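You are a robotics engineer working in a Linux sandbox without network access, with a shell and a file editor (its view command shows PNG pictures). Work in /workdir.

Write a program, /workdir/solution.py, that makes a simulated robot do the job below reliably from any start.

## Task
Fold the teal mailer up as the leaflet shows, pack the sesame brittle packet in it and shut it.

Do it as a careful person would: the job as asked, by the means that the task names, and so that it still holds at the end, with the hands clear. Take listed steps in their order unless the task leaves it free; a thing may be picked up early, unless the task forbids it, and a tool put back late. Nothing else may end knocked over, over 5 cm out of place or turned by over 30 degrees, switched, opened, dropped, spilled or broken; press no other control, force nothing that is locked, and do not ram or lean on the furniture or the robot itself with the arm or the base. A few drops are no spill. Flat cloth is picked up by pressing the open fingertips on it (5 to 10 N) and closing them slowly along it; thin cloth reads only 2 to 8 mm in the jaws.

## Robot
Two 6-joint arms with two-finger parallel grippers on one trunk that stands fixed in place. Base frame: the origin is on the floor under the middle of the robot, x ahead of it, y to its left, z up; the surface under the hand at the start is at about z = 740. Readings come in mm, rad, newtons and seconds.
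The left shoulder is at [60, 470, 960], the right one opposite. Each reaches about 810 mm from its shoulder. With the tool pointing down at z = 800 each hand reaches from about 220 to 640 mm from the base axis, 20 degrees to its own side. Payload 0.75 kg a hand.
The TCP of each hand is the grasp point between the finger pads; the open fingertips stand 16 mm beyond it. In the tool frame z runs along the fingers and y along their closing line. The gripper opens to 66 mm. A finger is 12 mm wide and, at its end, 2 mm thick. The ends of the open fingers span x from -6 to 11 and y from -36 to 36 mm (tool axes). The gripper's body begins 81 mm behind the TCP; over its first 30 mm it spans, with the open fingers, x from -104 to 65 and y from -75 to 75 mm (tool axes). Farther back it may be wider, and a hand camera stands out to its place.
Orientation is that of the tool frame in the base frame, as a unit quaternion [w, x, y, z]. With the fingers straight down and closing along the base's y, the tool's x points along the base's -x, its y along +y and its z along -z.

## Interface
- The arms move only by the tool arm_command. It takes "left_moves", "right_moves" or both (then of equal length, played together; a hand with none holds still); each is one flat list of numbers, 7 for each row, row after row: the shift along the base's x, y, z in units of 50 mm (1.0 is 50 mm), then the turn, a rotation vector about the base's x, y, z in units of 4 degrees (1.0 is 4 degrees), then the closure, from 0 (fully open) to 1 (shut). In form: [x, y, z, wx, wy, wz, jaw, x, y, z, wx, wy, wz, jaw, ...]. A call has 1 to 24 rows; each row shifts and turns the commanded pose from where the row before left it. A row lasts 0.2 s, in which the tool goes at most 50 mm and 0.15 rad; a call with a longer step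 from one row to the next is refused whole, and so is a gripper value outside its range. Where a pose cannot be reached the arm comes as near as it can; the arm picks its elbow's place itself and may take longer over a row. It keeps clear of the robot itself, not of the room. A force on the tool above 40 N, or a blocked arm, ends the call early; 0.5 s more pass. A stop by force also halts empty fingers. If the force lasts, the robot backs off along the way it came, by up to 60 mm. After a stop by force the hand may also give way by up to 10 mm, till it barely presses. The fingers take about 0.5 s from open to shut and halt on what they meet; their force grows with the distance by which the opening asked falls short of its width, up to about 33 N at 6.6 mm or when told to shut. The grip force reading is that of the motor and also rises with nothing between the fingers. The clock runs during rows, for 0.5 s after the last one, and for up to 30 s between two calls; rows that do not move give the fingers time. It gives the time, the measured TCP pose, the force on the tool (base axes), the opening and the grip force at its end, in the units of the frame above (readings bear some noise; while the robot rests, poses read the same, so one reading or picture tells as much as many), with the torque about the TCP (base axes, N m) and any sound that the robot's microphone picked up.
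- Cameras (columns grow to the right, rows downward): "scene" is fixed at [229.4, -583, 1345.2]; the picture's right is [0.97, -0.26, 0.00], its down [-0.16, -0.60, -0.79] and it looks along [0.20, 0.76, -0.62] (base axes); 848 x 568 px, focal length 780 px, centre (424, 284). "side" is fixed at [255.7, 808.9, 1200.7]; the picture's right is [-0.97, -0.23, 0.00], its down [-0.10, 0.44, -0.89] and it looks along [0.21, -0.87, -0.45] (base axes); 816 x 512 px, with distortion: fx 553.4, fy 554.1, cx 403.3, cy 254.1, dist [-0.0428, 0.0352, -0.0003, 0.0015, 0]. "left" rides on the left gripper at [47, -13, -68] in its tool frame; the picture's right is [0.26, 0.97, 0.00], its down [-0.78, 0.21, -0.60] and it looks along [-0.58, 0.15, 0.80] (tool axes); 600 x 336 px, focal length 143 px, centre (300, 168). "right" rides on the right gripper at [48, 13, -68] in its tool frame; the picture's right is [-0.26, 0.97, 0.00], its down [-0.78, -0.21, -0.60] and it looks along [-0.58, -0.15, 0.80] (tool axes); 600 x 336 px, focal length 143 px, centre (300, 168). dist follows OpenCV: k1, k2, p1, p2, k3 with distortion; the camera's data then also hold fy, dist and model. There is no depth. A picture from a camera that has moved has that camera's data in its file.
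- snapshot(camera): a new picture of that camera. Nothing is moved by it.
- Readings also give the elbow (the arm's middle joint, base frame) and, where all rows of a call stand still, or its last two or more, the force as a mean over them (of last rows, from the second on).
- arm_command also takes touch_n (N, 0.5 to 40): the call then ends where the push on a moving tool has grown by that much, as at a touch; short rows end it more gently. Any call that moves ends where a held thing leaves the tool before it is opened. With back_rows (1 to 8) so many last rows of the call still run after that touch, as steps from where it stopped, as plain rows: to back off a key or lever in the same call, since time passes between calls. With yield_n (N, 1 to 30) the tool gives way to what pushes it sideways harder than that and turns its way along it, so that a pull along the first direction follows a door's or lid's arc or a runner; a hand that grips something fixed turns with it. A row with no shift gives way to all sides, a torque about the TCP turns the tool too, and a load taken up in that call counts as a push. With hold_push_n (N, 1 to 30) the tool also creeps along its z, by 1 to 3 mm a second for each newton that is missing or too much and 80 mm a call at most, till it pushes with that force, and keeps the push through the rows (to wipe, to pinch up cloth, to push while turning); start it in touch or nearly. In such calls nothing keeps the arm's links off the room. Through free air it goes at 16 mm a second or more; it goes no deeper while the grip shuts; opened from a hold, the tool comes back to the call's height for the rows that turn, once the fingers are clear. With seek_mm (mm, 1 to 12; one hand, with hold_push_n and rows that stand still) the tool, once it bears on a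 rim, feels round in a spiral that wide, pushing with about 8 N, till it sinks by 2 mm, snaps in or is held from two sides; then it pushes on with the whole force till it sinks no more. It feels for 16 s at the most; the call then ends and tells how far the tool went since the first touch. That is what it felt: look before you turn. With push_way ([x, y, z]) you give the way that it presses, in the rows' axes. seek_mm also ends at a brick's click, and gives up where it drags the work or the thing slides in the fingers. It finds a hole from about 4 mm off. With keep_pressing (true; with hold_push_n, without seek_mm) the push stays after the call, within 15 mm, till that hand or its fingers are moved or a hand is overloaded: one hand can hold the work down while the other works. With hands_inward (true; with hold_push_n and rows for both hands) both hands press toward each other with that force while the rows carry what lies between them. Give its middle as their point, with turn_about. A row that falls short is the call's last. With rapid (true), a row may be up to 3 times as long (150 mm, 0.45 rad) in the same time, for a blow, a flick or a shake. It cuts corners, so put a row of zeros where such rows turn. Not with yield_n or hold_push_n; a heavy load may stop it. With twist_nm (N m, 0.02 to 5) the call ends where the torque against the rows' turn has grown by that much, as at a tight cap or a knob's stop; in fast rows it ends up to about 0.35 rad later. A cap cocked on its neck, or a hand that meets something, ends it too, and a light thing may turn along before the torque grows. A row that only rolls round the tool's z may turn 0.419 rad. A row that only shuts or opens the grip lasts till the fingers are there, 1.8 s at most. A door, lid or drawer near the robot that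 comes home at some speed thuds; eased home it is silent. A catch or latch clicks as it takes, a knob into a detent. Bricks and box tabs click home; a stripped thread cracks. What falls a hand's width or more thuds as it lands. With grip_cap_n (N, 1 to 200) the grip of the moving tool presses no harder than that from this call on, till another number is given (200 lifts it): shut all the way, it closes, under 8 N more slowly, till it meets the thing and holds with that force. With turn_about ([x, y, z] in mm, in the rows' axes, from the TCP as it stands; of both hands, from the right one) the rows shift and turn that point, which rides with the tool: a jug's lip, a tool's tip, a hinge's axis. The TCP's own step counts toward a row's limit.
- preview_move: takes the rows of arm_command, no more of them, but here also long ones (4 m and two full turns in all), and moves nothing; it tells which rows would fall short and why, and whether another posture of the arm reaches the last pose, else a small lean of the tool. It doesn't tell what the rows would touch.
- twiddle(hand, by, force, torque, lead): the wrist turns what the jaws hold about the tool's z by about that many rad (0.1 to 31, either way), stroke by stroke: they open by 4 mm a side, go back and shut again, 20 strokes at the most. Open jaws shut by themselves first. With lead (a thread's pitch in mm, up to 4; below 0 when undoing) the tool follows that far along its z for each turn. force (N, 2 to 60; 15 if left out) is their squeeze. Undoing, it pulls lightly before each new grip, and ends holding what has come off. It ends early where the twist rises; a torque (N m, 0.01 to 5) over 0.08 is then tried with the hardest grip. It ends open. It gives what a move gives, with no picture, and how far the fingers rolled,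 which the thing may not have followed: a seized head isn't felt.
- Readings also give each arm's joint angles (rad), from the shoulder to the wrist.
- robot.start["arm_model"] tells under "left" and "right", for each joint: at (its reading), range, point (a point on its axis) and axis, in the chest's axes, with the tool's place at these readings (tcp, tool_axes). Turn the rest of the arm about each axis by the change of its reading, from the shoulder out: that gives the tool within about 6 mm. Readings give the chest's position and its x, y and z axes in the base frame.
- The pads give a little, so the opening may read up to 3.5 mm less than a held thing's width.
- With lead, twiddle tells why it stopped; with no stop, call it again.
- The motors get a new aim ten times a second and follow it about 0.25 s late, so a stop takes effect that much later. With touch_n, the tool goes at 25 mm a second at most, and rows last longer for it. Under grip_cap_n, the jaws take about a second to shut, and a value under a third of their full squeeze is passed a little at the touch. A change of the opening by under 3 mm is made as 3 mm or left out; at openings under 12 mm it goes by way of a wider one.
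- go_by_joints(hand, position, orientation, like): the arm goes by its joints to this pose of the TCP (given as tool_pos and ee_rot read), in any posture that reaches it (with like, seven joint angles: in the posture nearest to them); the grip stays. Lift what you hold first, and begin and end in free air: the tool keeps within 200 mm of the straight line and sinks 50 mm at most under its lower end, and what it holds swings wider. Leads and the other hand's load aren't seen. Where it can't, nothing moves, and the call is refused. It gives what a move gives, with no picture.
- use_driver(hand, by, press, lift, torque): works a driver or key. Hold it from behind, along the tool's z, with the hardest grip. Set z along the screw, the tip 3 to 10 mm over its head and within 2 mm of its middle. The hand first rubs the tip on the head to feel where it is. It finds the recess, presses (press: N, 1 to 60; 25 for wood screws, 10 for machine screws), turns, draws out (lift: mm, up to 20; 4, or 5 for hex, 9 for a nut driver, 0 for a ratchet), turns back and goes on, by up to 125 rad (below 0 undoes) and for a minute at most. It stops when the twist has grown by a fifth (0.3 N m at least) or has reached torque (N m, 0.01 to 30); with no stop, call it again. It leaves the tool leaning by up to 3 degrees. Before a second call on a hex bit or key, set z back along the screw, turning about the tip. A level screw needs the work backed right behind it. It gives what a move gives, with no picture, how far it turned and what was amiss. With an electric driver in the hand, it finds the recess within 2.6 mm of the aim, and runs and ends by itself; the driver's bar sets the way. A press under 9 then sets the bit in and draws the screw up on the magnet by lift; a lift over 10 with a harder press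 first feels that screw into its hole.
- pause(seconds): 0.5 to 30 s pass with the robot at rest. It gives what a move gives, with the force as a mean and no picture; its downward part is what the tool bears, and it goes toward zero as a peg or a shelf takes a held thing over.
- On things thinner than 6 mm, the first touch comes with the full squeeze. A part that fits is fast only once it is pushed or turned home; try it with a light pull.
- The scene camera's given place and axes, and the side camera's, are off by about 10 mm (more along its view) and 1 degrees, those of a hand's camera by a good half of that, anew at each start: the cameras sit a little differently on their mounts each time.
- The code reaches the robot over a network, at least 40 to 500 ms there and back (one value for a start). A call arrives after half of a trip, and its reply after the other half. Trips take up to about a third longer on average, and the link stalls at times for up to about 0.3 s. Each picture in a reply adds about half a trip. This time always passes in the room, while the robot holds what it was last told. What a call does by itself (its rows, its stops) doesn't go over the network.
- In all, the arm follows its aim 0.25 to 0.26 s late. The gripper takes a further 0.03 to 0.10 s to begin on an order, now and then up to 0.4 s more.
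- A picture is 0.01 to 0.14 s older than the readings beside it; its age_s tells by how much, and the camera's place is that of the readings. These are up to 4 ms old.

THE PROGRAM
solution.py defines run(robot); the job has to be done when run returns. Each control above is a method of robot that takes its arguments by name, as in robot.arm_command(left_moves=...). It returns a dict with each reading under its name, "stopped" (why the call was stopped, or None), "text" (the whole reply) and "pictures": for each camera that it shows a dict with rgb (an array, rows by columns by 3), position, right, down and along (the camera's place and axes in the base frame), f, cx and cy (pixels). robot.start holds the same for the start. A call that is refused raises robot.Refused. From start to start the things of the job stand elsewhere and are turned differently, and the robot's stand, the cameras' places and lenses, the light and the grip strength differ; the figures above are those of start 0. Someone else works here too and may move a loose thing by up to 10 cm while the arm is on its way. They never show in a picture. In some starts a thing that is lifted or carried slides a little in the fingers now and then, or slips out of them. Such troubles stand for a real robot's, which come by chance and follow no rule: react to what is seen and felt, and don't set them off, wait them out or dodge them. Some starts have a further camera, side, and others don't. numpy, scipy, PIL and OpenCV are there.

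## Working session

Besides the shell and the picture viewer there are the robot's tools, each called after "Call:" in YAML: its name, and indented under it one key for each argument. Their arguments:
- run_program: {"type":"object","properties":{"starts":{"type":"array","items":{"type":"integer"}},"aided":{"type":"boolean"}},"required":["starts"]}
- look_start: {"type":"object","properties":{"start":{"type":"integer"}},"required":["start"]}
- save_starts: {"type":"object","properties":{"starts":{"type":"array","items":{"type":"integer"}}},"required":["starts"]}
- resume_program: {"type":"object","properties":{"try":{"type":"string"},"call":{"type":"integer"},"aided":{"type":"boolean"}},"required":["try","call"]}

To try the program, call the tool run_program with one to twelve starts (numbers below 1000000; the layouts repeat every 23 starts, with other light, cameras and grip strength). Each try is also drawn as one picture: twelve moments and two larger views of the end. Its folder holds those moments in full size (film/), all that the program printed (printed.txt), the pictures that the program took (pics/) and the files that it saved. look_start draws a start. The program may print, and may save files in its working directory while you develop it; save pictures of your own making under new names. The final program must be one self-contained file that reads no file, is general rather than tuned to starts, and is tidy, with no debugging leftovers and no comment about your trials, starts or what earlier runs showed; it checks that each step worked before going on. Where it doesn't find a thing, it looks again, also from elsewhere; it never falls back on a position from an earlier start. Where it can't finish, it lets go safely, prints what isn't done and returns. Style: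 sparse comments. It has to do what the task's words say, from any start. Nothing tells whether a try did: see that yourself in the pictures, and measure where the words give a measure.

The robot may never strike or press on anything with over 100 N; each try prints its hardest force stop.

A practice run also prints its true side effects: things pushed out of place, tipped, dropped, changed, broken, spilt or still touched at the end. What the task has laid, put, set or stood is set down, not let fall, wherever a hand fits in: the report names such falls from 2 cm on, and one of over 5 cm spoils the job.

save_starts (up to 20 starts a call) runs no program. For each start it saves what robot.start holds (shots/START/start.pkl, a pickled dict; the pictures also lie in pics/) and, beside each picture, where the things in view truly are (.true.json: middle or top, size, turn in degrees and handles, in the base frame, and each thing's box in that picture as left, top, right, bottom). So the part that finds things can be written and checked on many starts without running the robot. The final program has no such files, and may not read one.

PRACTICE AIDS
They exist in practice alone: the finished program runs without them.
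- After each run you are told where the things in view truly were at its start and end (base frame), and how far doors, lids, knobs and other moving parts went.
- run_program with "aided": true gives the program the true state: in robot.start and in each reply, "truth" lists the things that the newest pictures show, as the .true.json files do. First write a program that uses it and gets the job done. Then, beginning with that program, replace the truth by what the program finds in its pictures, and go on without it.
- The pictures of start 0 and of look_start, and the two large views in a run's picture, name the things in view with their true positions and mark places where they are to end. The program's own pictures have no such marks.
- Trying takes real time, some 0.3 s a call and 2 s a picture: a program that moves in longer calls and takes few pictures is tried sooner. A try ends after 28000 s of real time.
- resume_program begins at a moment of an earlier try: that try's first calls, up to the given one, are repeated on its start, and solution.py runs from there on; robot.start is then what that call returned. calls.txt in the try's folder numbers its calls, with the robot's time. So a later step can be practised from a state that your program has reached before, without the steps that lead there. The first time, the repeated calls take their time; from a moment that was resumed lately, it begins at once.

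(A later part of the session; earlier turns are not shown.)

```bash
cd /workdir; ls; cat core.py
```

```text
__pycache__
core.py
dev.py
dry.py
hull.py
kin.py
lg
ortho.py
pics
runs
shots
solution.py
start0
steps.py
tmp
tools.py
vis.py
xlib.py
import numpy as np
from scipy.spatial.transform import Rotation

TABLE = 740.0
HANDS = ("left", "right")
DOWN = np.array([0.0, 0.0, -1.0])
TIP = np.array([5.5, 0.0, 16.0])
JAW = np.array([0.0, 33.0, 0.0])


class Trouble(Exception):
    """A step did not go as meant; the caller may look again and repeat it."""


def unit(v):
    v = np.asarray(v, float)
    return v / np.linalg.norm(v)


def turn(rotvec):
    return Rotation.from_rotvec(rotvec).as_matrix()


def rotvec(R):
    return Rotation.from_matrix(R).as_rotvec()


def about_z(degrees):
    return turn([0, 0, np.radians(degrees)])


def cos_sin(degrees):
    return np.cos(np.radians(degrees)), np.sin(np.radians(degrees))


def wrap(degrees):
    return (degrees + 180) % 360 - 180


def tool_axes(lean_x, lean_y, camera):
    """Fingers down, the hand leaning by these degrees, its camera side toward that azimuth."""
    z = -unit([np.tan(np.radians(lean_x)), np.tan(np.radians(lean_y)), 1])
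    x = np.array([*cos_sin(camera), 0])
    x = unit(x - z * (x @ z))
    return np.stack([x, np.cross(z, x), z], 1)


class Arm:
    """Kinematics of one arm, in the six joints that move."""

    MOVING = [0, 1, 3, 4, 5, 6]

    def __init__(self, start, name):
        model, chest = start["arm_model"][name], np.array([0, 0, 960.0])
        self.q0 = np.array(model["at"])[self.MOVING]
        self.range = np.array(model["range"])[self.MOVING]
        self.points = np.array(model["point"])[self.MOVING] + chest
        self.axes = np.array([unit(model["axis"][j]) for j in self.MOVING])
        self.cross = [np.cross(np.eye(3), a) for a in self.axes]
        self.p0 = np.array(model["tcp"]) + chest
        self.R0 = Rotation.from_matrix(np.array(model["tool_axes"]).T).as_matrix()

    def chain(self, q):
        R, t, axes, points = np.eye(3), np.zeros(3), [], []
        for axis, point, K, d in zip(self.axes, self.points, self.cross, q - self.q0):
            axes.append(R @ axis)
            points.append(R @ point + t)
            r = np.eye(3) + np.sin(d) * K + (1 - np.cos(d)) * K @ K
            t, R = t + R @ (point - r @ point), R @ r
        return R @ self.p0 + t, R @ self.R0, np.array(axes), np.array(points)

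    def pose(self, q):
        return self.chain(q)[:2]

    def solve(self, p, R, q):
        for _ in range(60):
            p1, R1, axes, points = self.chain(q)
            miss = np.r_[p - p1, 200 * rotvec(R @ R1.T)]
            if np.abs(miss).max() < 0.02:
                break
            J = np.vstack([np.cross(axes, p1 - points).T, 200 * axes.T])
            step = np.linalg.solve(J.T @ J + 4 * np.eye(6), J.T @ miss)
            q = np.clip(q + step * min(1, 0.3 / np.abs(step).max()), *self.range.T)
        return q, np.linalg.norm(miss)

    def posture(self, p, R):
        """Joints for a pose with the wrist unflipped, or None."""
        heading = np.arctan2(*(p - self.points[0])[1::-1]) - np.arctan2(*(self.p0 - self.points[0])[1::-1])
        for roll in (0, 2, -2):
            seed = np.array([self.q0[0] + heading * self.axes[0, 2], 0.6, 1.2, 0, 1.3, roll])
            q, miss = self.solve(p, R, seed)
            if miss < 1 and abs(q[3]) < 2 and q[4] > 0.15:
                return q
        return None


class Hand:
    """Turns wanted joint angles into rows that make up for the soft joints' sag and friction."""

    STIFFNESS = np.array([220, 235, 260, 75, 100, 30.0])

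    def __init__(self, start, name):
        self.name, self.arm = name, Arm(start, name)
        self.read(start)
        self.q = self.measured.copy()
        self.sent = (self.p, self.R)
        self.sense, self.bias, self.push = np.zeros(6), np.zeros(6), np.zeros(3)
        self.tip, self.jaw = TIP, 0.0

    def read(self, reply):
        w, x, y, z = reply[self.name + "_ee_rot"]
        self.p = np.array(reply[self.name + "_tool_pos"], float)
        self.R = Rotation.from_quat([x, y, z, w]).as_matrix()
        self.force = np.array(reply[self.name + "_wrist_force"], float)
        self.opening = reply[self.name + "_opening"]
        self.measured = self.arm.solve(self.p, self.R, np.array(reply[self.name + "_joint angles"])[Arm.MOVING])[0]

    def at(self):
        return self.p + self.R @ self.tip

    def aim(self):
        p, R = self.arm.pose(self.q)
        return p + R @ self.tip, R

    def command(self, q):
        p, R, axes, points = self.arm.chain(q)
        reach = np.hypot(*(points[4] - points[1])[:2])
        sag = np.array([0, -0.055 * reach, -5.5, 2, 0, 1.5])
        friction = np.array([2.8, 9 + 0.024 * reach, 7.3, 3.5, 4.7, 3.5])
        load = np.cross(axes, p + R @ self.tip - points) @ self.push / self.STIFFNESS
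        return self.arm.pose(q + self.bias + (sag + friction * self.sense + load) / 1000)

    def row(self, q, jaw, push):
        self.q, self.jaw, self.push = q, jaw, push
        (p0, R0), (p, R) = self.sent, self.command(q)
        self.sent = (p, R)
        return np.r_[(p - p0) / 50, rotvec(R @ R0.T) / np.radians(4), jaw]

    def give(self, force):
        """How far the fingertip yields to a force."""
        p, R, axes, points = self.arm.chain(self.q)
        J = np.cross(axes, p + R @ self.tip - points)
        return J.T @ (J @ force / self.STIFFNESS) / 1000

    def line(self, way, step):
        """Joint path through waypoints (tip, axes, jaw, push); what is None or left out stays."""
        now, q, path = [*self.aim(), self.jaw, self.push], self.q, []
        for point in way:
            new = [old if v is None else np.asarray(v, float) for v, old in zip([*point, *[None] * 4], now)]
            shift, spin = new[0] - now[0], rotvec(new[1] @ now[1].T)
            n = int(max((np.linalg.norm(shift) + 20 * np.linalg.norm(spin)) / step, np.linalg.norm(spin) / 0.1)) + 1
            for k in np.arange(1, n + 1) / n:
                R = turn(spin * k) @ now[1]
                q, miss = self.arm.solve(now[0] + shift * k - R @ self.tip, R, q)
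                if miss > 1:
                    raise Trouble(f"the {self.name} arm cannot reach {np.round(new[0])}")
                path.append((q, float(now[2] + (new[2] - now[2]) * k), now[3] + (new[3] - now[3]) * k))
            now = new
        return path

    def swing(self, tip, R, jaw):
        """Joint path straight to a pose, for travel through free air."""
        goal = self.arm.posture(tip - R @ self.tip, R)
        if goal is None:
            raise Trouble(f"the {self.name} arm cannot reach {np.round(tip)}")
        n = int(np.max(np.abs(goal - self.q) / [0.07, 0.07, 0.08, 0.12, 0.12, 0.13])) + 2
        return [(self.q + (goal - self.q) * k / n, jaw, np.zeros(3)) for k in range(1, n + 1)]


class Rig:
    """Both hands and the calls that move them."""

    def __init__(self, robot):
        self.robot = robot
        self.left, self.right = self.hands = [Hand(robot.start, name) for name in HANDS]

    def take(self, reply):
        for hand in self.hands:
            hand.read(reply)
        return reply

    def play(self, paths, learn=False, **options):
        n = max(len(path) for path in paths.values())
        rows, settled = {}, {}
        for hand, path in paths.items():
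            path = [(hand.q, hand.jaw, hand.push)] + path + [path[-1]] * (n - len(path))
            steps = np.diff([q for q, _, _ in path], axis=0)
            rows[hand], run = [], np.zeros(6)
            for point, step in zip(path, [steps[0], *steps]):
                sense = np.where(np.abs(step) > 3e-4, np.sign(step), hand.sense)
                run = np.where(sense == hand.sense, run, 0) + np.abs(step)
                hand.sense = sense
                rows[hand].append(hand.row(*point))
            settled[hand] = run > 0.008
        size = np.max([np.maximum(np.linalg.norm(r[:, :3], axis=1), np.linalg.norm(r[:, 3:6], axis=1) / 2.14)
                       for r in map(np.array, rows.values())], axis=0)
        cuts = (size * 1.01).astype(int) + 1
        for hand in rows:
            rows[hand] = np.array(rows[hand])
            rows[hand][:, :6] /= cuts[:, None]
            rows[hand] = np.repeat(rows[hand], cuts, axis=0)
        for first in range(0, cuts.sum(), 24):
            moves = {hand.name + "_moves": r[first:first + 24].ravel().tolist() for hand, r in rows.items()}
            reply = self.take(self.robot.arm_command(**moves, **options))
            if reply["stopped"] or "out of reach" in reply["text"]:
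                for hand in rows:
                    hand.q, hand.sent, hand.push = hand.measured.copy(), (hand.p, hand.R), np.zeros(3)
                    hand.jaw = float(rows[hand][first, 6])
                raise Trouble(reply["stopped"] or "an arm fell short")
        if learn:
            for hand in paths:
                hand.bias += 0.8 * np.where(settled[hand], hand.q - hand.measured, 0)
        return reply

    def move(self, hand, *way, step=20, **options):
        return self.play({hand: hand.line(way, step)}, **options)

    def press(self, hand, force, *way, rows=10, step=3, **options):
        """Have the robot keep up a push (a vector), at rest or along a way, and take over where it ends."""
        force = np.asarray(force, float)
        creep = unit(hand.give(force))
        self.move(hand, *way, *[()] * rows, step=step, hold_push_n=float(force @ creep), push_way=creep.tolist(),
                  **options)
        hand.q, hand.push = hand.measured.copy(), force
        shift = (hand.command(hand.q)[0] - hand.sent[0]) @ force / (creep @ force)
        hand.sent = (hand.sent[0] + shift * creep, hand.sent[1])

    def start_at(self, hand, tip, R):
        hand.q = hand.arm.posture(tip - R @ hand.tip, R)
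        hand.sense = np.sign(hand.q - hand.measured)
        p, R = hand.sent = hand.command(hand.q)
        x, y, z, w = Rotation.from_matrix(R).as_quat().tolist()
        self.take(self.robot.go_by_joints(hand=hand.name, position=p.tolist(), orientation=[w, x, y, z],
                                          like=np.insert(hand.q, 2, 0).tolist()))
```

```bash
cd /workdir; cat steps.py; cat dev.py; cat solution.py; cat dry.py; cat lg
```

```text
from core import *


class Hinge:
    """A crease, seen from the place on it where a finger works: points by angle and radius."""

    def __init__(self, point, out, up=(0, 0, 1), camera=0):
        self.point, self.out, self.up = (np.array(v, float) for v in (point, out, up))
        self.camera = camera

    def along(self, angle):
        c, s = cos_sin(angle)
        return c * self.out + s * self.up

    def at(self, angle, radius):
        return self.point + radius * self.along(angle)

    def force(self, angle, inward, around):
        return -inward * self.along(angle) + around * self.along(angle + 90)


class Job(Rig):
    HOME = {"left": (330, 270, 990), "right": (330, -230, 990)}

    def __init__(self, robot):
        super().__init__(robot)
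        self.pose = None

    def way(self, vector):
        return about_z(self.pose[2]) @ np.asarray(vector, float)

    def place(self, point):
        return np.array([*self.pose[:2], TABLE]) + self.way(point)

    def local(self, hand):
        return about_z(-self.pose[2]) @ (hand.at() - self.place((0, 0, 0)))

    def axes(self, lean_u, lean_v, camera):
        return self.way(tool_axes(lean_u, lean_v, camera))

    def go(self, hand, *way, **options):
        """Move through waypoints (tip, axes, jaw, push) given in the mailer's frame."""
        def world(point=None, axes=None, jaw=None, push=None):
            return (None if point is None else self.place(point), None if axes is None else self.axes(*axes),
                    jaw, None if push is None else self.way(push))
        return self.move(hand, *[world(*w) for w in way], **options)

    def enter(self, hand, point, axes, jaw, tip, height=130, via=(0, 0), clear=14):
        """Travel to a place high over a point and come down to just above it."""
        hand.tip, point = tip, np.array(point, float)
        high = np.array([point[0] + via[0], point[1] + via[1], height])
        low = np.array([high[0], high[1], point[2] + clear + 25])
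        self.play({hand: hand.swing(self.place(high), self.axes(*axes), jaw)})
        self.go(hand, (low,), (point + [0, 0, clear],), step=25, learn=True)

    def leave(self, hand, height=130, via=(0, 0)):
        here = self.local(hand)
        self.go(hand, (here + [0, 0, 4], None, None, (0, 0, 0)), (here + [*via, 25],),
                ((here[0] + via[0], here[1] + via[1], height),), step=30, learn=True)

    def home(self, *hands):
        for hand in hands:
            hand.tip = TIP
        self.play({h: h.swing(np.array(self.HOME[h.name]), tool_axes(0, 0, 180), 0) for h in hands}, learn=True)

    def hold(self, hand, point, axes, force=15, **entry):
        self.enter(hand, (*point, 3), axes, 1, TIP, **entry)
        self.go(hand, ((*point, 7),), step=6)
        self.press(hand, DOWN * force, keep_pressing=True)
        self.note("hold", hand)

    def outer_finger(self, hinge, lean):
        """Axes and fingertip with which the open hand's outer finger works on an edge."""
        side = np.sign(tool_axes(0, 0, hinge.camera)[:, 1] @ hinge.out)
        return (*hinge.out[:2] * lean, hinge.camera), TIP + side * JAW

    def peel(self, hand, hinge, length, angle, inward, around):
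        """Press a fingertip against a flat panel's edge and raise it by friction till the crease gives."""
        axes, tip = self.outer_finger(hinge, 20)
        self.enter(hand, hinge.at(0, length + 10), axes, 0, tip)
        self.go(hand, (hinge.at(0, length + 10) + [0, 0, 5],), step=6)
        self.press(hand, DOWN * 3)
        hinge.point[2] = self.local(hand)[2]
        self.note("landed", hand)
        self.press(hand, DOWN * 3, (self.place(hinge.at(0, length - 6)),), rows=0)
        self.press(hand, DOWN * 2.5 + self.way(hinge.force(0, inward, 0)), rows=8)
        edge = (self.local(hand) - hinge.point) @ hinge.out
        self.note("edge", hand)

        def on_edge(a, inward=0.0, around=0.0, gap=0.0):
            return hinge.at(a, edge + gap), None, None, hinge.force(a, inward, around)
        self.go(hand, *[on_edge(a, inward, around * min(1, a / 14)) for a in np.linspace(0, angle, 11)[1:]], step=20)
        self.note("peel", hand)
        self.go(hand, on_edge(angle * 0.7, inward / 2), on_edge(angle * 0.45), on_edge(angle * 0.25, gap=4),
                on_edge(angle * 0.25, gap=18), step=12)
        self.note("peeled", hand)
        return edge

    def sweep(self, hand, hinge, edge, angles, around, overlap=14, lean=28, last_lean=28, spiral=0):
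        """Slip the outer finger under a raised edge and carry the panel round."""
        axes = self.outer_finger(hinge, lean)[0]
        self.go(hand, (hinge.at(0, edge + 14) + [0, 0, 8], axes), (hinge.at(0, edge + 10) + [0, 0, 2.5],), step=8)
        self.go(hand, (hinge.at(0, edge - overlap / 2) + [0, 0, 2.5],), step=5)
        self.note("under", hand)
        start = 5
        for end in angles:
            self.go(hand, *[(hinge.at(a, edge - overlap - spiral * a / 180),
                             self.outer_finger(hinge, np.interp(a, (90, 160), (lean, last_lean)))[0],
                             None, hinge.force(a, 0, around))
                            for a in np.linspace(start, end, 5)[1:]], step=15)
            self.note(f"sweep {end}", hand)
            start = end

    def drag(self, spots, goal):
        """Slide the flat blank to a pose under two fingertips."""
        for hand, (point, axes) in spots.items():
            self.enter(hand, (*point, 3), axes, 1, TIP, height=70)
            self.go(hand, ((*point, 7),), step=6)
        for hand in spots:
            self.press(hand, DOWN * 7, rows=7)
        change = np.array([*(goal[:2] - self.pose[:2]), wrap(goal[2] - self.pose[2])])
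        n = int(np.linalg.norm(change[:2]) / 9 + abs(change[2]) / 4) + 3
        poses = self.pose + change * np.linspace(0, 1, n)[:, None]
        ways = {}
        for hand in spots:
            track = np.array([[*p[:2], TABLE] + about_z(p[2]) @ self.local(hand) for p in poses])
            pulls = [3.5 * unit(d) + DOWN * 7 for d in np.diff(track, axis=0)]
            ways[hand] = [(track[0], None, None, pulls[0])] + [(p, None, None, f) for p, f in zip(track[1:], pulls)]
        self.play({hand: hand.line(way, 50) for hand, way in ways.items()})
        self.pose = poses[-1]
        self.note("dragged", hand)
        self.play({h: h.line([(h.at(), None, None, DOWN * 4), (h.at() - DOWN * 8, None, None, (0, 0, 0)), (h.at() - DOWN * 50,)], 12)
                   for h in spots})
import sys,os,pickle; sys.path.insert(0,'/workdir')
from steps import *
np.set_printoptions(precision=1,suppress=True,linewidth=200)
AB={'front wall':'F','back wall':'B','lid':'lid','tuck flap':'T'}
for w,k in (('left','-'),('right','+')):
    AB.update({f'{w} front ear':'fe'+k,f'{w} back ear':'be'+k,f'{w} outer wall':'o'+k,f'{w} wall top':'t'+k,f'{w} inner wall':'i'+k,f'{w} lid wing':'w'+k})
class Spy:
    def __init__(s,r,d): s.r=r; s.d=d; s.start=r.start; s.Refused=r.Refused
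    def __getattr__(s,k):
        def f(*a,**kw):
            r=getattr(s.r,k)(*a,**kw); s.d.calls+=1; s.d.upd(r)
            ex=[l for l in r.get('text','').split('\n') if l and not l.startswith(('left_','right_','time','chest','left joints','right joints'))]
            if ex and k!='snapshot': s.d.P('  >',s.d.calls,ex)
            return r
        return f
class Dev(Job):
    def __init__(s,robot,resume=None):
        s.fake=type(robot).__name__=='Fake'; log=open('log.txt','w')
        if resume:
            s.__dict__.update(pickle.load(open(f'/workdir/tmp/ck/{resume}.pkl','rb')))
            if s.fake: robot.restore(s)
        else:
            s.calls=0; s.truth={}; s.upd(robot.start); Job.__init__(s,robot); s.sync()
        s.log=log; s.robot=Spy(robot,s)
        if s.fake: robot.job=s
    def upd(s,r):
        for t in r.get('truth',[]): s.truth[t['name'].replace('teal mailer ','')]=t
    def P(s,*a): print(*a,file=s.log,flush=True)
    def true_pose(s): m=s.truth['teal mailer']; return np.array([*m['centre'][:2],m['yaw']],float)
    def sync(s,expect=None):
        if s.fake and s.pose is not None:
            if expect is not None: s.pose=np.array(expect,float)
        else: s.pose=s.true_pose()
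    def angles(s): return {AB[k]:v['now'] for k,v in s.truth.items() if k in AB and 'now' in v}
    def note(s,tag,hand=None):
        t=s.truth['teal mailer'].get('tilt')
        s.P(s.calls,tag,' '.join(f'{k}={v:.0f}' for k,v in sorted(s.angles().items()) if abs(v)>1.4),'@',*s.true_pose().astype(int),*(['tilt',t] if t else []),*([s.local(hand),'F',s.net(hand),'max',*[int(np.linalg.norm(h.force)) for h in s.hands]] if hand else []))
    def net(s,h): return (about_z(-s.pose[2])@h.force).round().astype(int)
    def snap(s,c):
        r=s.robot.snapshot(camera=c); return r['pictures'][c]
    def ck(s,name):
        s.P('CK',name,s.calls,os.getcwd())
        if not s.fake: pickle.dump({k:v for k,v in s.__dict__.items() if k not in('robot','log','fake')},open(f'/workdir/tmp/ck/{name}.pkl','wb'))
import sys; sys.path.insert(0,'/workdir')
from dev import *
def run(robot):
    j=Dev(robot,'c'); L,R=j.hands
    goal=np.array([375,55,-40.])
    for k in range(3):
        d=goal-j.pose
        if np.abs(d/[10,10,4]).max()<1: break
        j.drag({L:((-45,165),(-10,15,200)),R:((110,-10),(10,-20,200))},j.pose+1.25*d)
        j.snap('scene'); j.sync(goal); j.note('drag')
    j.leave(L); j.leave(R); j.ck('c2')
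    j.go(L,((0,200,130),))
    j.hold(R,(10,-66),(15,-30,200),13); j.sync()
    h=Hinge((10,107,0),(0,1,0),camera=180); e=j.peel(L,h,153.3,38,11,2)
    z=h.point[2]
    h=Hinge((10,-54,z),(0,1,0),camera=180); j.sweep(L,h,e+161,(40,75),1.2,overlap=16,spiral=20)
    j.go(L,*[(h.at(a,e+161-18),None,None,(0,0,0)) for a in (65,55,45)]); j.note('down',L)
    j.leave(R,height=110,via=(0,-20)); j.note('free',L)
    j.go(L,*[(h.at(a,e+161-16),None,None,(0,0,0)) for a in (35,25,15,8,5)],((10,280,20),)); j.sync(); j.note('rest',L); j.ck('e')
    j.hold(R,(125,-5),(38,-20,-90),13,height=90); j.sync()
    h=Hinge((30,54,z),(0,1,0),camera=180); j.sweep(L,h,e+53,(45,90,130,155,168,175),1.8,last_lean=40,spiral=50)
    j.snap('scene')
    j.go(L,*[(h.at(a,e+53-14+d),j.outer_finger(h,l)[0],None,(0,0,0)) for a,d,l in ((150,-40,40),(130,-30,35),(110,-10,28),(90,0,20),(75,5,15),(75,40,10))]); j.note('back',L)
    j.leave(R); j.ck('f')
import traceback,sys,os,pickle,json,runpy,numpy as np
sys.path.insert(0,'/workdir')
from xlib import *
class Fake:
    class Refused(Exception): pass
    def __init__(s,n):
        s.start=pickle.load(open(f'/workdir/shots/{n}/start.pkl','rb')); T={}
        for c in ['scene','side','left','right']:
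            for t in json.load(open(f'/workdir/shots/{n}/pics/000_{c}.true.json'))['things']: T[t['name']]=t
        s.start['truth']=list(T.values()); s.A={h:Arm(s.start,h) for h in H}
        s.p={h:np.array(s.start[h+'_tool_pos']) for h in H}; s.R={h:quat(s.start[h+'_ee_rot']) for h in H}
        s.qc={h:s.A[h].q0.copy() for h in H}; s.q={h:s.A[h].q0.copy() for h in H}; s.n=0; s.j={h:0 for h in H}
    def restore(s,x):
        for a in x.hands:
            h=a.name; s.p[h],s.R[h]=a.sent; s.qc[h]=a.q.copy(); s.q[h]=a.measured.copy(); s.j[h]=a.jaw
        s.start['truth']=list(x.truth.values()); s.n=x.calls
    def lag(s,h):
        P=s.A[h].fk(s.q[h],True)[3]; r=np.hypot(*(P[4]-P[1])[:2]); b=np.array([0,-.055*r,-5.5,2,0,1.5])/1000; d=np.array([2.8,9+.024*r,7.3,3.5,4.7,3.5])/1000
        return np.clip(s.q[h],s.qc[h]-b-d,s.qc[h]-b+d)
    def check(s):
        from hull import clash
        for k,v in clash(s.A,s.q,s.j).items():
            if v<s.worst.get(k,8): s.worst[k]=v
    def state(s):
        r=dict(s.start); s.n+=1; r['text']=''; r['stopped']=None
        for h in H:
            p,R=s.A[h].fk(s.q[h]); o=33*(1-s.j[h]); low=min((p+R@[x,y,16])[2] for x in (0,11) for y in (-o,o))
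            p[2]+=max(0,740-low); q=Rot.from_matrix(R).as_quat()
            r[h+'_tool_pos']=list(p); r[h+'_ee_rot']=[q[3],*q[:3]]; r[h+'_joint angles']=list(np.insert(s.q[h],2,0)); r[h+'_opening']=2*o
        return r
    def arm_command(s,**k):
        s.worst={}; n=len(k.get('left_moves') or k['right_moves'])//7; assert n<=24
        for i in range(n):
            for h in H:
                if h+'_moves' not in k: continue
                w=np.reshape(k[h+'_moves'],(-1,7))[i]
                assert np.linalg.norm(w[:3])<=1 and np.linalg.norm(w[3:6])*D(4)<=.15 and 0<=w[6]<=1
                s.p[h]=s.p[h]+w[:3]*50; s.R[h]=rv(w[3:6]*D(4))@s.R[h]; s.j[h]=w[6]
                s.qc[h],e=s.A[h].ik(s.p[h],s.R[h],s.qc[h])
                if e>1 or abs(s.qc[h][4])<.12: s.worst[h+' ik/sing']=s.qc[h][4]
                s.q[h]=s.lag(h)
            s.check()
        if s.worst: print('call',s.n+1,'line',[f.lineno for f in traceback.extract_stack() if 'solution' in f.filename],{a:round(float(b),2) for a,b in s.worst.items()})
        return s.state()
    def snapshot(s,camera): s.n+=1; return {'pictures':s.start['pictures'],'truth':s.start['truth']}
    def go_by_joints(s,hand,position,orientation,like):
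        s.p[hand]=np.array(position); s.R[hand]=quat(orientation); s.qc[hand]=s.q[hand]=np.array(like)[J6]; return s.state()
    def pause(s,seconds): return s.state()
    def preview_move(s,**k): return {"text":""}
if __name__=='__main__':
    os.makedirs('/workdir/tmp/dry',exist_ok=True); os.chdir('/workdir/tmp/dry')
    f=Fake(int(sys.argv[1])); runpy.run_path('/workdir/solution.py')['run'](f); print('dry ok',f.n)
#!/bin/bash
R=$(ls -d /workdir/runs/* | tail -1); cut -c1-${1:-230} $R/log.txt
```

```bash
cd /workdir; cat hull.py tools.py vis.py ortho.py; ./lg; ls runs/030_start19 runs/030_start19/pics
```

```text
import numpy as np
from scipy.spatial import cKDTree
def box(x,y,z,d=12):
    g=[np.linspace(a,b,max(2,int((b-a)/d)+2)) for a,b in (x,y,z)]; P=np.stack(np.meshgrid(*g),-1).reshape(-1,3)
    return P[np.any([(P[:,i]==g[i][0])|(P[:,i]==g[i][-1]) for i in range(3)],0)]
def fingers(j):
    o=33*(1-j); P=[]
    for d in np.linspace(0,97,17):
        for x in np.linspace(.5-min(d*.55,32),10.5+min(d*.19,14),4):
            for y in (o+d*.08,o+min(2+d*.5,75-o,42)): P+=[(x,y,16-d),(x,-y,16-d)]
    return np.array(P)
BODY=np.vstack([box((-35,35),(-75,75),(-111,-81)),box((-104,-35),(-30,30),(-125,-81)),box((35,65),(-30,30),(-100,-58)),box((-35,35),(-35,35),(-190,-111))])
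def cloud(A,q,j):
    p,R,J,P=A.fk(q,True); H=np.vstack([fingers(j),BODY])@R.T+p; H[:,2]+=max(0,740-H[:-len(BODY),2].min())
    return H,np.vstack([np.linspace(P[2],P[4],16),np.linspace(P[4],p-R[:,2]*190,3)])
def clash(A,q,j):
    C={h:cloud(A[h],q[h],j[h]) for h in A}; o={}
    (a,la),(b,lb)=C.values(); ta,tb=cKDTree(a),cKDTree(b)
    o['hands']=min(ta.query(b)[0].min()-8,ta.query(lb)[0].min()-35,tb.query(la)[0].min()-35,cKDTree(la).query(lb)[0].min()-70)
    for h,(a,l) in C.items():
        o[h+' table']=a[-len(BODY):,2].min()-740
        d=lambda a:np.hypot(np.maximum(a[:,0]-177,0),np.maximum(a[:,2]-833,0)).min()
        o[h+' platform']=min(d(a)-15,d(l)-50)
    return o
import cv2, numpy as np, json, glob, os, sys
def montage(files, out, scale=1.0, cols=2, crop=None):
    ims=[]
    for f in files:
        im=cv2.imread(f) if isinstance(f,str) else f
        if crop: im=im[crop[1]:crop[3],crop[0]:crop[2]]
        im=cv2.resize(im,None,fx=scale,fy=scale,interpolation=cv2.INTER_CUBIC if scale>1 else cv2.INTER_AREA)
        if isinstance(f,str): cv2.putText(im,os.path.basename(f)[:-4],(3,14),0,0.5,(0,255,255),1)
        ims.append(im)
    h=max(i.shape[0] for i in ims); w=max(i.shape[1] for i in ims)
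    rows=(len(ims)+cols-1)//cols
    M=np.zeros((rows*h,cols*w,3),np.uint8)
    for k,i in enumerate(ims): M[k//cols*h:k//cols*h+i.shape[0],k%cols*w:k%cols*w+i.shape[1]]=i
    cv2.imwrite(out,M)
if __name__=='__main__':
    import argparse
    p=argparse.ArgumentParser(); p.add_argument('files',nargs='+'); p.add_argument('-s',type=float,default=1); p.add_argument('-c',type=int,default=2); p.add_argument('-x',default=None); p.add_argument('-o',default='/workdir/tmp/m.png')
    a=p.parse_args(); montage(a.files,a.o,a.s,a.c,[int(v) for v in a.x.split(',')] if a.x else None)
import numpy as np, cv2
from scipy.spatial.transform import Rotation as Rot
def rv(v): return Rot.from_rotvec(v).as_matrix()
TABLE=740.; HALF=1.35
def panels():
    def sym(p): return p+[(-u,v) for u,v in p[::-1]]
    def arc(u,v,r,a,b): return [(u+r*np.cos(t),v+r*np.sin(t)) for t in np.radians(np.linspace(a,b,5))]
    P={'base':(None,None,None,sym([(85.9,-54),(85.9,54)])),
       'front':('base',(0,-54),(0,-1),sym([(83.5,-54),(83.5,-107.8)]+arc(0,-107.8,10.5,0,80))),
       'back':('base',(0,54),(0,1),sym([(83.5,54),(83.5,107)])),
       'lid':('back',(0,107),(0,1),sym([(75.3,107),(75.3,211.6)])),
       'tuck':('lid',(0,211.6),(0,1),sym([(70.4,211.6)]+arc(48.4,238.3,22,0,90)))}
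    ear=[(82.4,57.5),(131,57.5),(133.3,60),(133.3,89.5),(108,104),(82.4,106)]
    inner=[(145.6,51.3),(198.5,48.5),(198.5,37.5),(202,36),(202,20.5),(198.5,19)]
    for s,k in ((-1,'-'),(1,'+')):
        def add(name,parent,u,p): P[name+k]=(parent,(s*u,0),(s,0),[(s*a,b) for a,b in p])
        add('fear','front',82.4,[(u,-v) for u,v in ear]); add('bear','back',82.4,ear)
        add('outer','base',85.9,[(85.9,55.5),(138.8,55.5),(138.8,-55.5),(85.9,-55.5)])
        add('top','outer'+k,138.8,[(138.8,51.5),(145.6,51.5),(145.6,-51.5),(138.8,-51.5)])
        add('inner','top'+k,145.6,inner+[(u,-v) for u,v in inner[::-1]])
        add('wing','lid',74.5,[(74.5,206.5),(119.3,191),(119.3,155),(105,131),(90,115),(77,109),(74.5,109)])
    out={}
    for n,(par,at,d,p) in P.items():
        p=np.array(p,float)
        if np.sum(p[:,0]*np.roll(p[:,1],-1)-p[:,1]*np.roll(p[:,0],-1))<0: p=p[::-1]
        out[n]=(par,par and np.array([*at,0.]),par and np.cross([*d,0.],[0,0,1]),np.c_[p,np.zeros(len(p))])
    return out
PANELS=panels(); NAMES=list(PANELS)
def rim(p,step=4):
    S=[];N=[]
    for a,b in zip(p,np.roll(p,-1,0)):
        L=np.linalg.norm(b-a); n=max(1,int(L/step)); t=(b-a)/L
        S+=[a+(b-a)*(k+.5)/n for k in range(n)]; N+=[(t[1],-t[0],0)]*n
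    return np.array(S),np.array(N)
RIMS={n:rim(p[3]) for n,p in PANELS.items()}
def frames(pose,ang):
    F={'base':(rv([0,0,np.radians(pose[2])]),np.array([pose[0],pose[1],TABLE+HALF]))}
    for n,(par,at,ax,_) in PANELS.items():
        if par:
            R,t=F[par]; r=rv(ax*np.radians(ang.get(n,0))); F[n]=(R@r,t+R@(at-r@at))
    return F
class View:
    def __init__(s,c):
        s.p=np.array(c['position'],float); s.R=Rot.from_matrix(np.array([c['right'],c['down'],c['along']]).T).as_matrix()
        s.f=np.array([c['f'],c.get('fy',c['f'])]); s.c=np.array([c['cx'],c['cy']],float); s.k=c.get('dist'); s.rgb=c['rgb']
        f=c['rgb'].astype('f4'); s.chroma=cv2.GaussianBlur((f[...,1]+f[...,2])/2-f[...,0],(0,0),.7); s.light=cv2.GaussianBlur(f.max(2),(0,0),.7)
        s.teal=(s.chroma>20)&(s.chroma>.3*s.light)&(np.abs(f[...,1]-f[...,2])<.6*s.chroma+6)
        s.pivot=s.p.copy(); s.p0,s.R0=s.p.copy(),s.R.copy(); s.d=np.zeros(6); s.sigma=np.array([10,10,10,.02,.02,.02])
    def move(s,d):
        s.d=d; r=rv(d[3:]); s.p=s.pivot+d[:3]+r@(s.p0-s.pivot); s.R=r@s.R0
    def px(s,P):
        c=(P-s.p)@s.R; x=c[...,:2]/np.maximum(c[...,2:],1)
        if s.k is not None:
            r=np.minimum((x*x).sum(-1,keepdims=True),2); x=x*(1+s.k[0]*r+s.k[1]*r*r)
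        return x*s.f+s.c-.5
    def depth(s,P): return (P-s.p)@s.R[:,2]
def sample(im,p): return cv2.remap(im,p[...,0].astype('f4'),p[...,1].astype('f4'),cv2.INTER_LINEAR,borderValue=np.nan)
def inside(poly,q):
    a,b=poly[:,None,:2],np.roll(poly,-1,0)[:,None,:2]; dy=b[...,1]-a[...,1]
    return (((a[...,1]>q[:,1])!=(b[...,1]>q[:,1]))&(q[:,0]<a[...,0]+(q[:,1]-a[...,1])*(b[...,0]-a[...,0])/np.where(dy==0,1,dy))).sum(0)%2==1
def covered(F,eye,P):
    hit=np.zeros(len(P),bool)
    for n,(R,t) in F.items():
        o=(eye-t)@R; d=(P-eye)@R; k=(np.sign(o[2])*HALF-o[2])/np.where(np.abs(d[:,2])<1e-9,1e-9,d[:,2])
        hit|=(k>0)&inside(PANELS[n][3],o+k[:,None]*d)
    return hit
def outline(v,F):
    P=[];N=[];T=[];I=[]
    for i,(n,(R,t)) in enumerate(F.items()):
        S,U=RIMS[n]; side=np.sign((v.p-t)@R[:,2])
        P.append((S+[0,0,side*HALF])@R.T+t); N.append(U@R.T); T.append(np.cross([0,0,1],U)@R.T); I+=[i]*len(S)
    P,N,T=map(np.vstack,(P,N,T)); I=np.array(I); x=v.px(P); h,w=v.teal.shape
    k=(v.depth(P)>15)&(x>2).all(1)&(x<[w-3,h-3]).all(1); P,N,T,I,x=P[k],N[k],T[k],I[k],x[k]
    t=v.px(P+T*.5)-x; n=t[:,::-1]*[1,-1]/np.linalg.norm(t,axis=1,keepdims=True); g=((v.px(P+N*.5)-x)*n).sum(1)*2; n*=np.sign(g)[:,None]
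    out=np.minimum(2.5/np.maximum(np.abs(g),1e-3),25)[:,None]
    k=~covered(F,v.p,P+N*out)&~covered(F,v.p,P+N*out*.3)&(np.abs(g)>.1)
    return P[k],x[k],n[k],I[k]
def find_edges(v,x,n,reach):
    t=np.arange(-reach-5,reach+5.1,.5); Q=x[:,None]+t[None,:,None]*n[:,None]; C=sample(v.chroma,Q); L=sample(v.light,Q)
    a,b=C[:,6:-14],C[:,14:-6]; g=C[:,9:-11]-C[:,11:-9]; t=t[10:-10]
    ok=(a>20)&(a>.28*L[:,6:-14])&(b<.45*a)&(np.maximum(L[:,14:-6],L[:,20:])>.75*L[:,6:-14])&(g>.12*a)
    ok[:,1:-1]&=(g[:,1:-1]>=g[:,:-2])&(g[:,1:-1]>g[:,2:]); ok[:,[0,-1]]=False
    j=np.argmin(np.where(ok,np.abs(t),1e9),1); i=np.arange(len(x)); found=ok[i,j]; j=np.clip(j,1,len(t)-2)
    l,m,r=g[i,j-1],g[i,j],g[i,j+1]
    with np.errstate(all='ignore'): return np.where(found,t[j]+.25*(l-r)/(l-2*m+r),0),found
def chain(n): return [n]+chain(PANELS[n][0]) if PANELS[n][0] else []
def fit(views,pose,ang,loose={},spose=(.01,.01,.01),reach=(24,16,10,6,4,3,3)):
    free=list(loose); x0=np.r_[pose,[ang.get(n,0) for n in free],np.zeros(6*len(views))]; m=3+len(free)
    x=np.r_[x0[:m],np.concatenate([v.d for v in views])]; sig=np.r_[spose,[loose[n] for n in free],np.concatenate([v.sigma for v in views])]
    for r in reach:
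        ang={**ang,**dict(zip(free,x[3:m]))}; F=frames(x[:3],ang); rows=[];res=[];total=0
        for k,v in enumerate(views):
            P,u,n,I=outline(v,F); total+=len(P)
            if not len(P): continue
            e,ok=find_edges(v,u,n,r); P,u,n,I,e=P[ok],u[ok],n[ok],I[ok],e[ok]
            G=np.stack([((v.px(P+d*.2)-u)*n).sum(1)/.2 for d in np.eye(3)],1); J=np.zeros((len(P),len(x)))
            J[:,:2]=G[:,:2]; J[:,2]=np.cross(P-F['base'][1],G)[:,2]*np.pi/180
            for j,name in enumerate(free):
                R,t=F[name]; _,at,ax,_=PANELS[name]; below=np.array([name in chain(a) for a in NAMES])[I]
                J[:,3+j]=below*(np.cross(P-R@at-t,G)@(R@ax))*np.pi/180
            J[:,m+6*k:m+6*k+6]=-np.c_[G,np.cross(P-v.pivot-v.d[:3],G)]; rows.append(J); res.append(e)
        if not rows: return x[:3],ang,dict(n=0,good=0,total=total,sd=sig[:m],rms=9)
        J=np.vstack(rows); e=np.concatenate(res); dx=np.zeros(len(x))
        for c in (r/2,r/4,r/6):
            c=max(c,.6); w=1/(1+((e-J@dx)/c)**2)**2/(4*c)**2
            A=J.T@(J*w[:,None])+np.diag(sig**-2.); dx=np.linalg.solve(A,J.T@(w*e)+(x0-x)/sig**2)
        x=x+dx
        for k,v in enumerate(views): v.move(x[m+6*k:m+6*k+6])
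    e=e-J@dx; good=np.abs(e)<1.2
    return x[:3],{**ang,**dict(zip(free,x[3:m]))},dict(n=len(e),good=int(good.sum()),total=total,sd=np.sqrt(np.diag(np.linalg.inv(A))),rms=np.sqrt(np.mean(e[good]**2)) if good.any() else 9)
def draw(v,pose,ang,k=2):
    im=cv2.resize(v.rgb,None,fx=k,fy=k,interpolation=cv2.INTER_CUBIC); F=frames(pose,ang)
    for n,(R,t) in F.items():
        P=RIMS[n][0]@R.T+t+R[:,2]*HALF*np.sign((v.p-t)@R[:,2])
        for p in v.px(P[v.depth(P)>15]):
            if np.abs(p).max()<2000: cv2.circle(im,tuple(int(a) for a in (p+.5)*k),1,(255,255,0),-1)
    P,u,n,I=outline(v,F)
    if len(P):
        e,ok=find_edges(v,u,n,3)
        for p,g in zip(u,ok&(np.abs(e)<1.2)): cv2.circle(im,tuple(int(a) for a in (p+.5)*k),2,(0,255,0) if g else (255,0,0),-1)
    return im[...,::-1]
import pickle,json,numpy as np,cv2,sys
def proj(c,P):
    d=P-np.array(c['position']); x=d@np.array(c['right']); y=d@np.array(c['down']); z=d@np.array(c['along']); x/=z; y/=z
    if c.get('dist') is not None and np.any(c.get('dist')):
        k1,k2,p1,p2,k3=c['dist'][:5]; r=x*x+y*y; g=1+k1*r+k2*r*r+k3*r**3; x,y=x*g+2*p1*x*y+p2*(r+2*x*x),y*g+p1*(r+2*y*y)+2*p2*x*y
    return np.where(z>0,x*c['f']+c['cx'],-1),y*c.get('fy',c['f'])+c['cy']
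def ortho(c,s=3):
    X,Y=np.meshgrid(np.arange(820,100,-s),np.arange(560,-400,-s),indexing='ij')
    u,v=proj(c,np.stack([X,Y,X*0+740.],-1)); return cv2.remap(c['rgb'],u.astype('f4'),v.astype('f4'),cv2.INTER_LINEAR)
if __name__=='__main__':
    T=[]
    for n in range(23):
        s=pickle.load(open(f'shots/{n}/start.pkl','rb')); im=np.ascontiguousarray(ortho(s['pictures']['scene']))
        for x in (200,400,600): cv2.line(im,(0,(820-x)//3),(320,(820-x)//3),(255,0,0),1)
        cv2.line(im,(560//3,0),(560//3,240),(255,0,0),1); cv2.putText(im,str(n),(3,18),0,.7,(255,255,0),2); T.append(im)
    T+= [T[0]*0]*2
    cv2.imwrite('tmp/m.png',np.vstack([np.hstack(T[i:i+5]) for i in range(0,25,5)])[...,::-1])
20 hold  @ 402 40 -11 [  3.5 -66.5   2.5] F [ 1  4 15] max 6 15
24 landed  @ 402 40 -11 [ -2.7 271.4  -0.4] F [-2  0  6] max 6 19
26 edge  @ 402 39 -11 [  2.5 262.1  -0.1] F [-4 13 14] max 19 17
27 peel B=8 T=6 lid=26 @ 401 39 -11 [  2.1 227.1  96.8] F [ 1  8 -2] max 8 17
28 peeled lid=8 @ 401 39 -11 [  0.2 276.   29.2] F [ 9 -2 -5] max 10 18
CK d 28 /workdir/runs/030_start19
30 under lid=8 @ 401 39 -11 [  2.3 252.7   2. ] F [-9  1  3] max 9 18
31 sweep 25 B=9 F=11 T=2 lid=19 o+=2 o-=2 @ 401 38 -11 tilt 11 [  0.5 213.8 126.7] F [ 0  0 -6] max 6 18
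32 sweep 45 B=12 F=27 T=2 lid=22 o+=3 o-=3 @ 400 33 -11 tilt 27 [  1.1 153.4 210.1] F [ 0  1 -6] max 5 18
33 sweep 65 B=12 F=45 T=2 lid=25 o+=4 o-=4 @ 398 23 -11 tilt 45 [  0.7  69.3 265.8] F [-11   7  -5] max 13 17
34 sweep 80 B=14 F=57 T=3 lid=27 o+=3 o-=2 @ 396 14 -11 tilt 58 [  0.1  -4.8 287.4] F [-14  11  -7] max 19 19
36 down B=5 F=39 T=2 lid=16 o+=3 o-=2 @ 399 27 -11 tilt 39 [  1.  135.3 229.3] F [13 -4  2] max 13 18
37 free B=2 F=30 T=2 lid=13 @ 396 12 -11 tilt 39 [  0.9 135.6 229.5] F [10 -3  1] max 10 5
38 down F=27 lid=8 @ 398 22 -11 [  0.4 243.9  26.9] F [ 2 -1  3] max 4 5
39 rest F=27 lid=8 @ 398 22 -11 [ -0.2 277.8  20.7] F [ 2 -1  3] max 3 5
CK e 39 /workdir/runs/030_start19
43 hold F=27 lid=8 @ 398 22 -11 [-1.1 -5.8  3. ] F [ 5  7 12] max 3 14
45 under F=27 lid=8 @ 398 22 -11 [  2.2 253.5   3.1] F [-7  2  4] max 7 15
46 sweep 30 B=13 F=27 T=3 lid=25 @ 398 22 -11 [  1.6 220.5  98.8] F [ 0  1 -7] max 6 14
47 sweep 60 B=39 F=27 T=3 lid=29 @ 398 22 -11 [  1.6 149.8 168.8] F [-10   4  -2] max 11 14
48 sweep 90 B=69 F=27 T=3 lid=29 @ 398 22 -11 [  1.7  52.6 194.5] F [-11   8  -3] max 13 13
50 back B=30 F=27 lid=13 @ 398 22 -11 [  2.1 244.1 134.6] F [ 0  0 -5] max 5 12
CK f 51 /workdir/runs/030_start19
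runs/030_start19:
calls.txt
film
film.png
log.txt
pics
printed.txt
solution.py

runs/030_start19/pics:
022_scene.json
022_scene.png
049_scene.json
049_scene.png
067_scene.json
067_scene.png
```

View /workdir/start0/pics/000_scene.png

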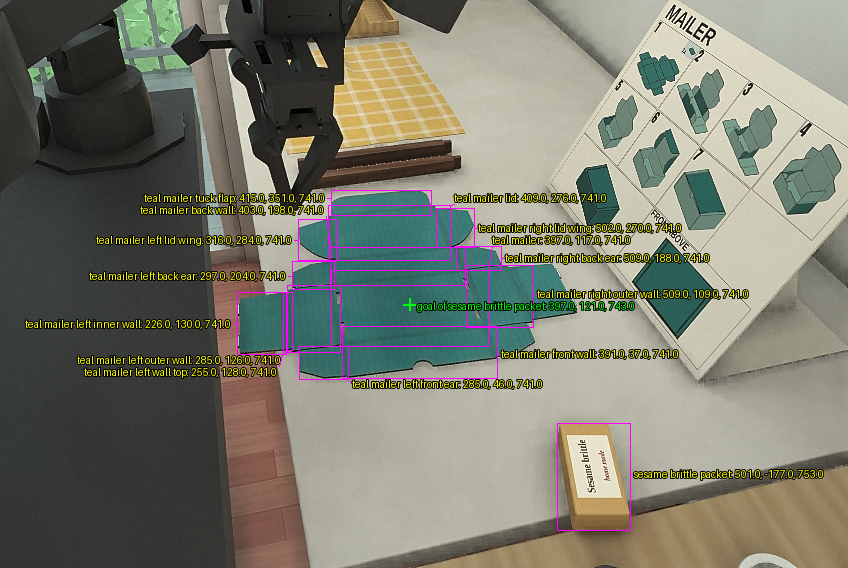

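```bash
cd /workdir; sed -i 's/R:((110,-10),(10,-20,200))/R:((70,-50),(-12,-25,200))/' solution.py; python3 dry.py 19 2>&1 | tail -20
```

```text
call 58 line [21] {'hands': -5.96}
call 59 line [21] {'hands': -7.4}
call 60 line [21] {'hands': -7.4}
call 62 line [23] {'hands': -5.9}
dry ok 63
```

```bash
cd /workdir; sed -i 's/h=Hinge((30,54,z)/h=Hinge((0,54,z)/' solution.py; python3 dry.py 19 2>&1 | tail -20
```

```text
call 59 line [21] {'hands': 1.76}
call 60 line [21] {'hands': -1.61}
call 62 line [23] {'hands': -1.46}
dry ok 63
```

```bash
cd /workdir; sed -i 's/h=Hinge((0,54,z)/h=Hinge((-15,54,z)/' solution.py; python3 dry.py 19 2>&1 | tail -20
```

```text
dry ok 63
```

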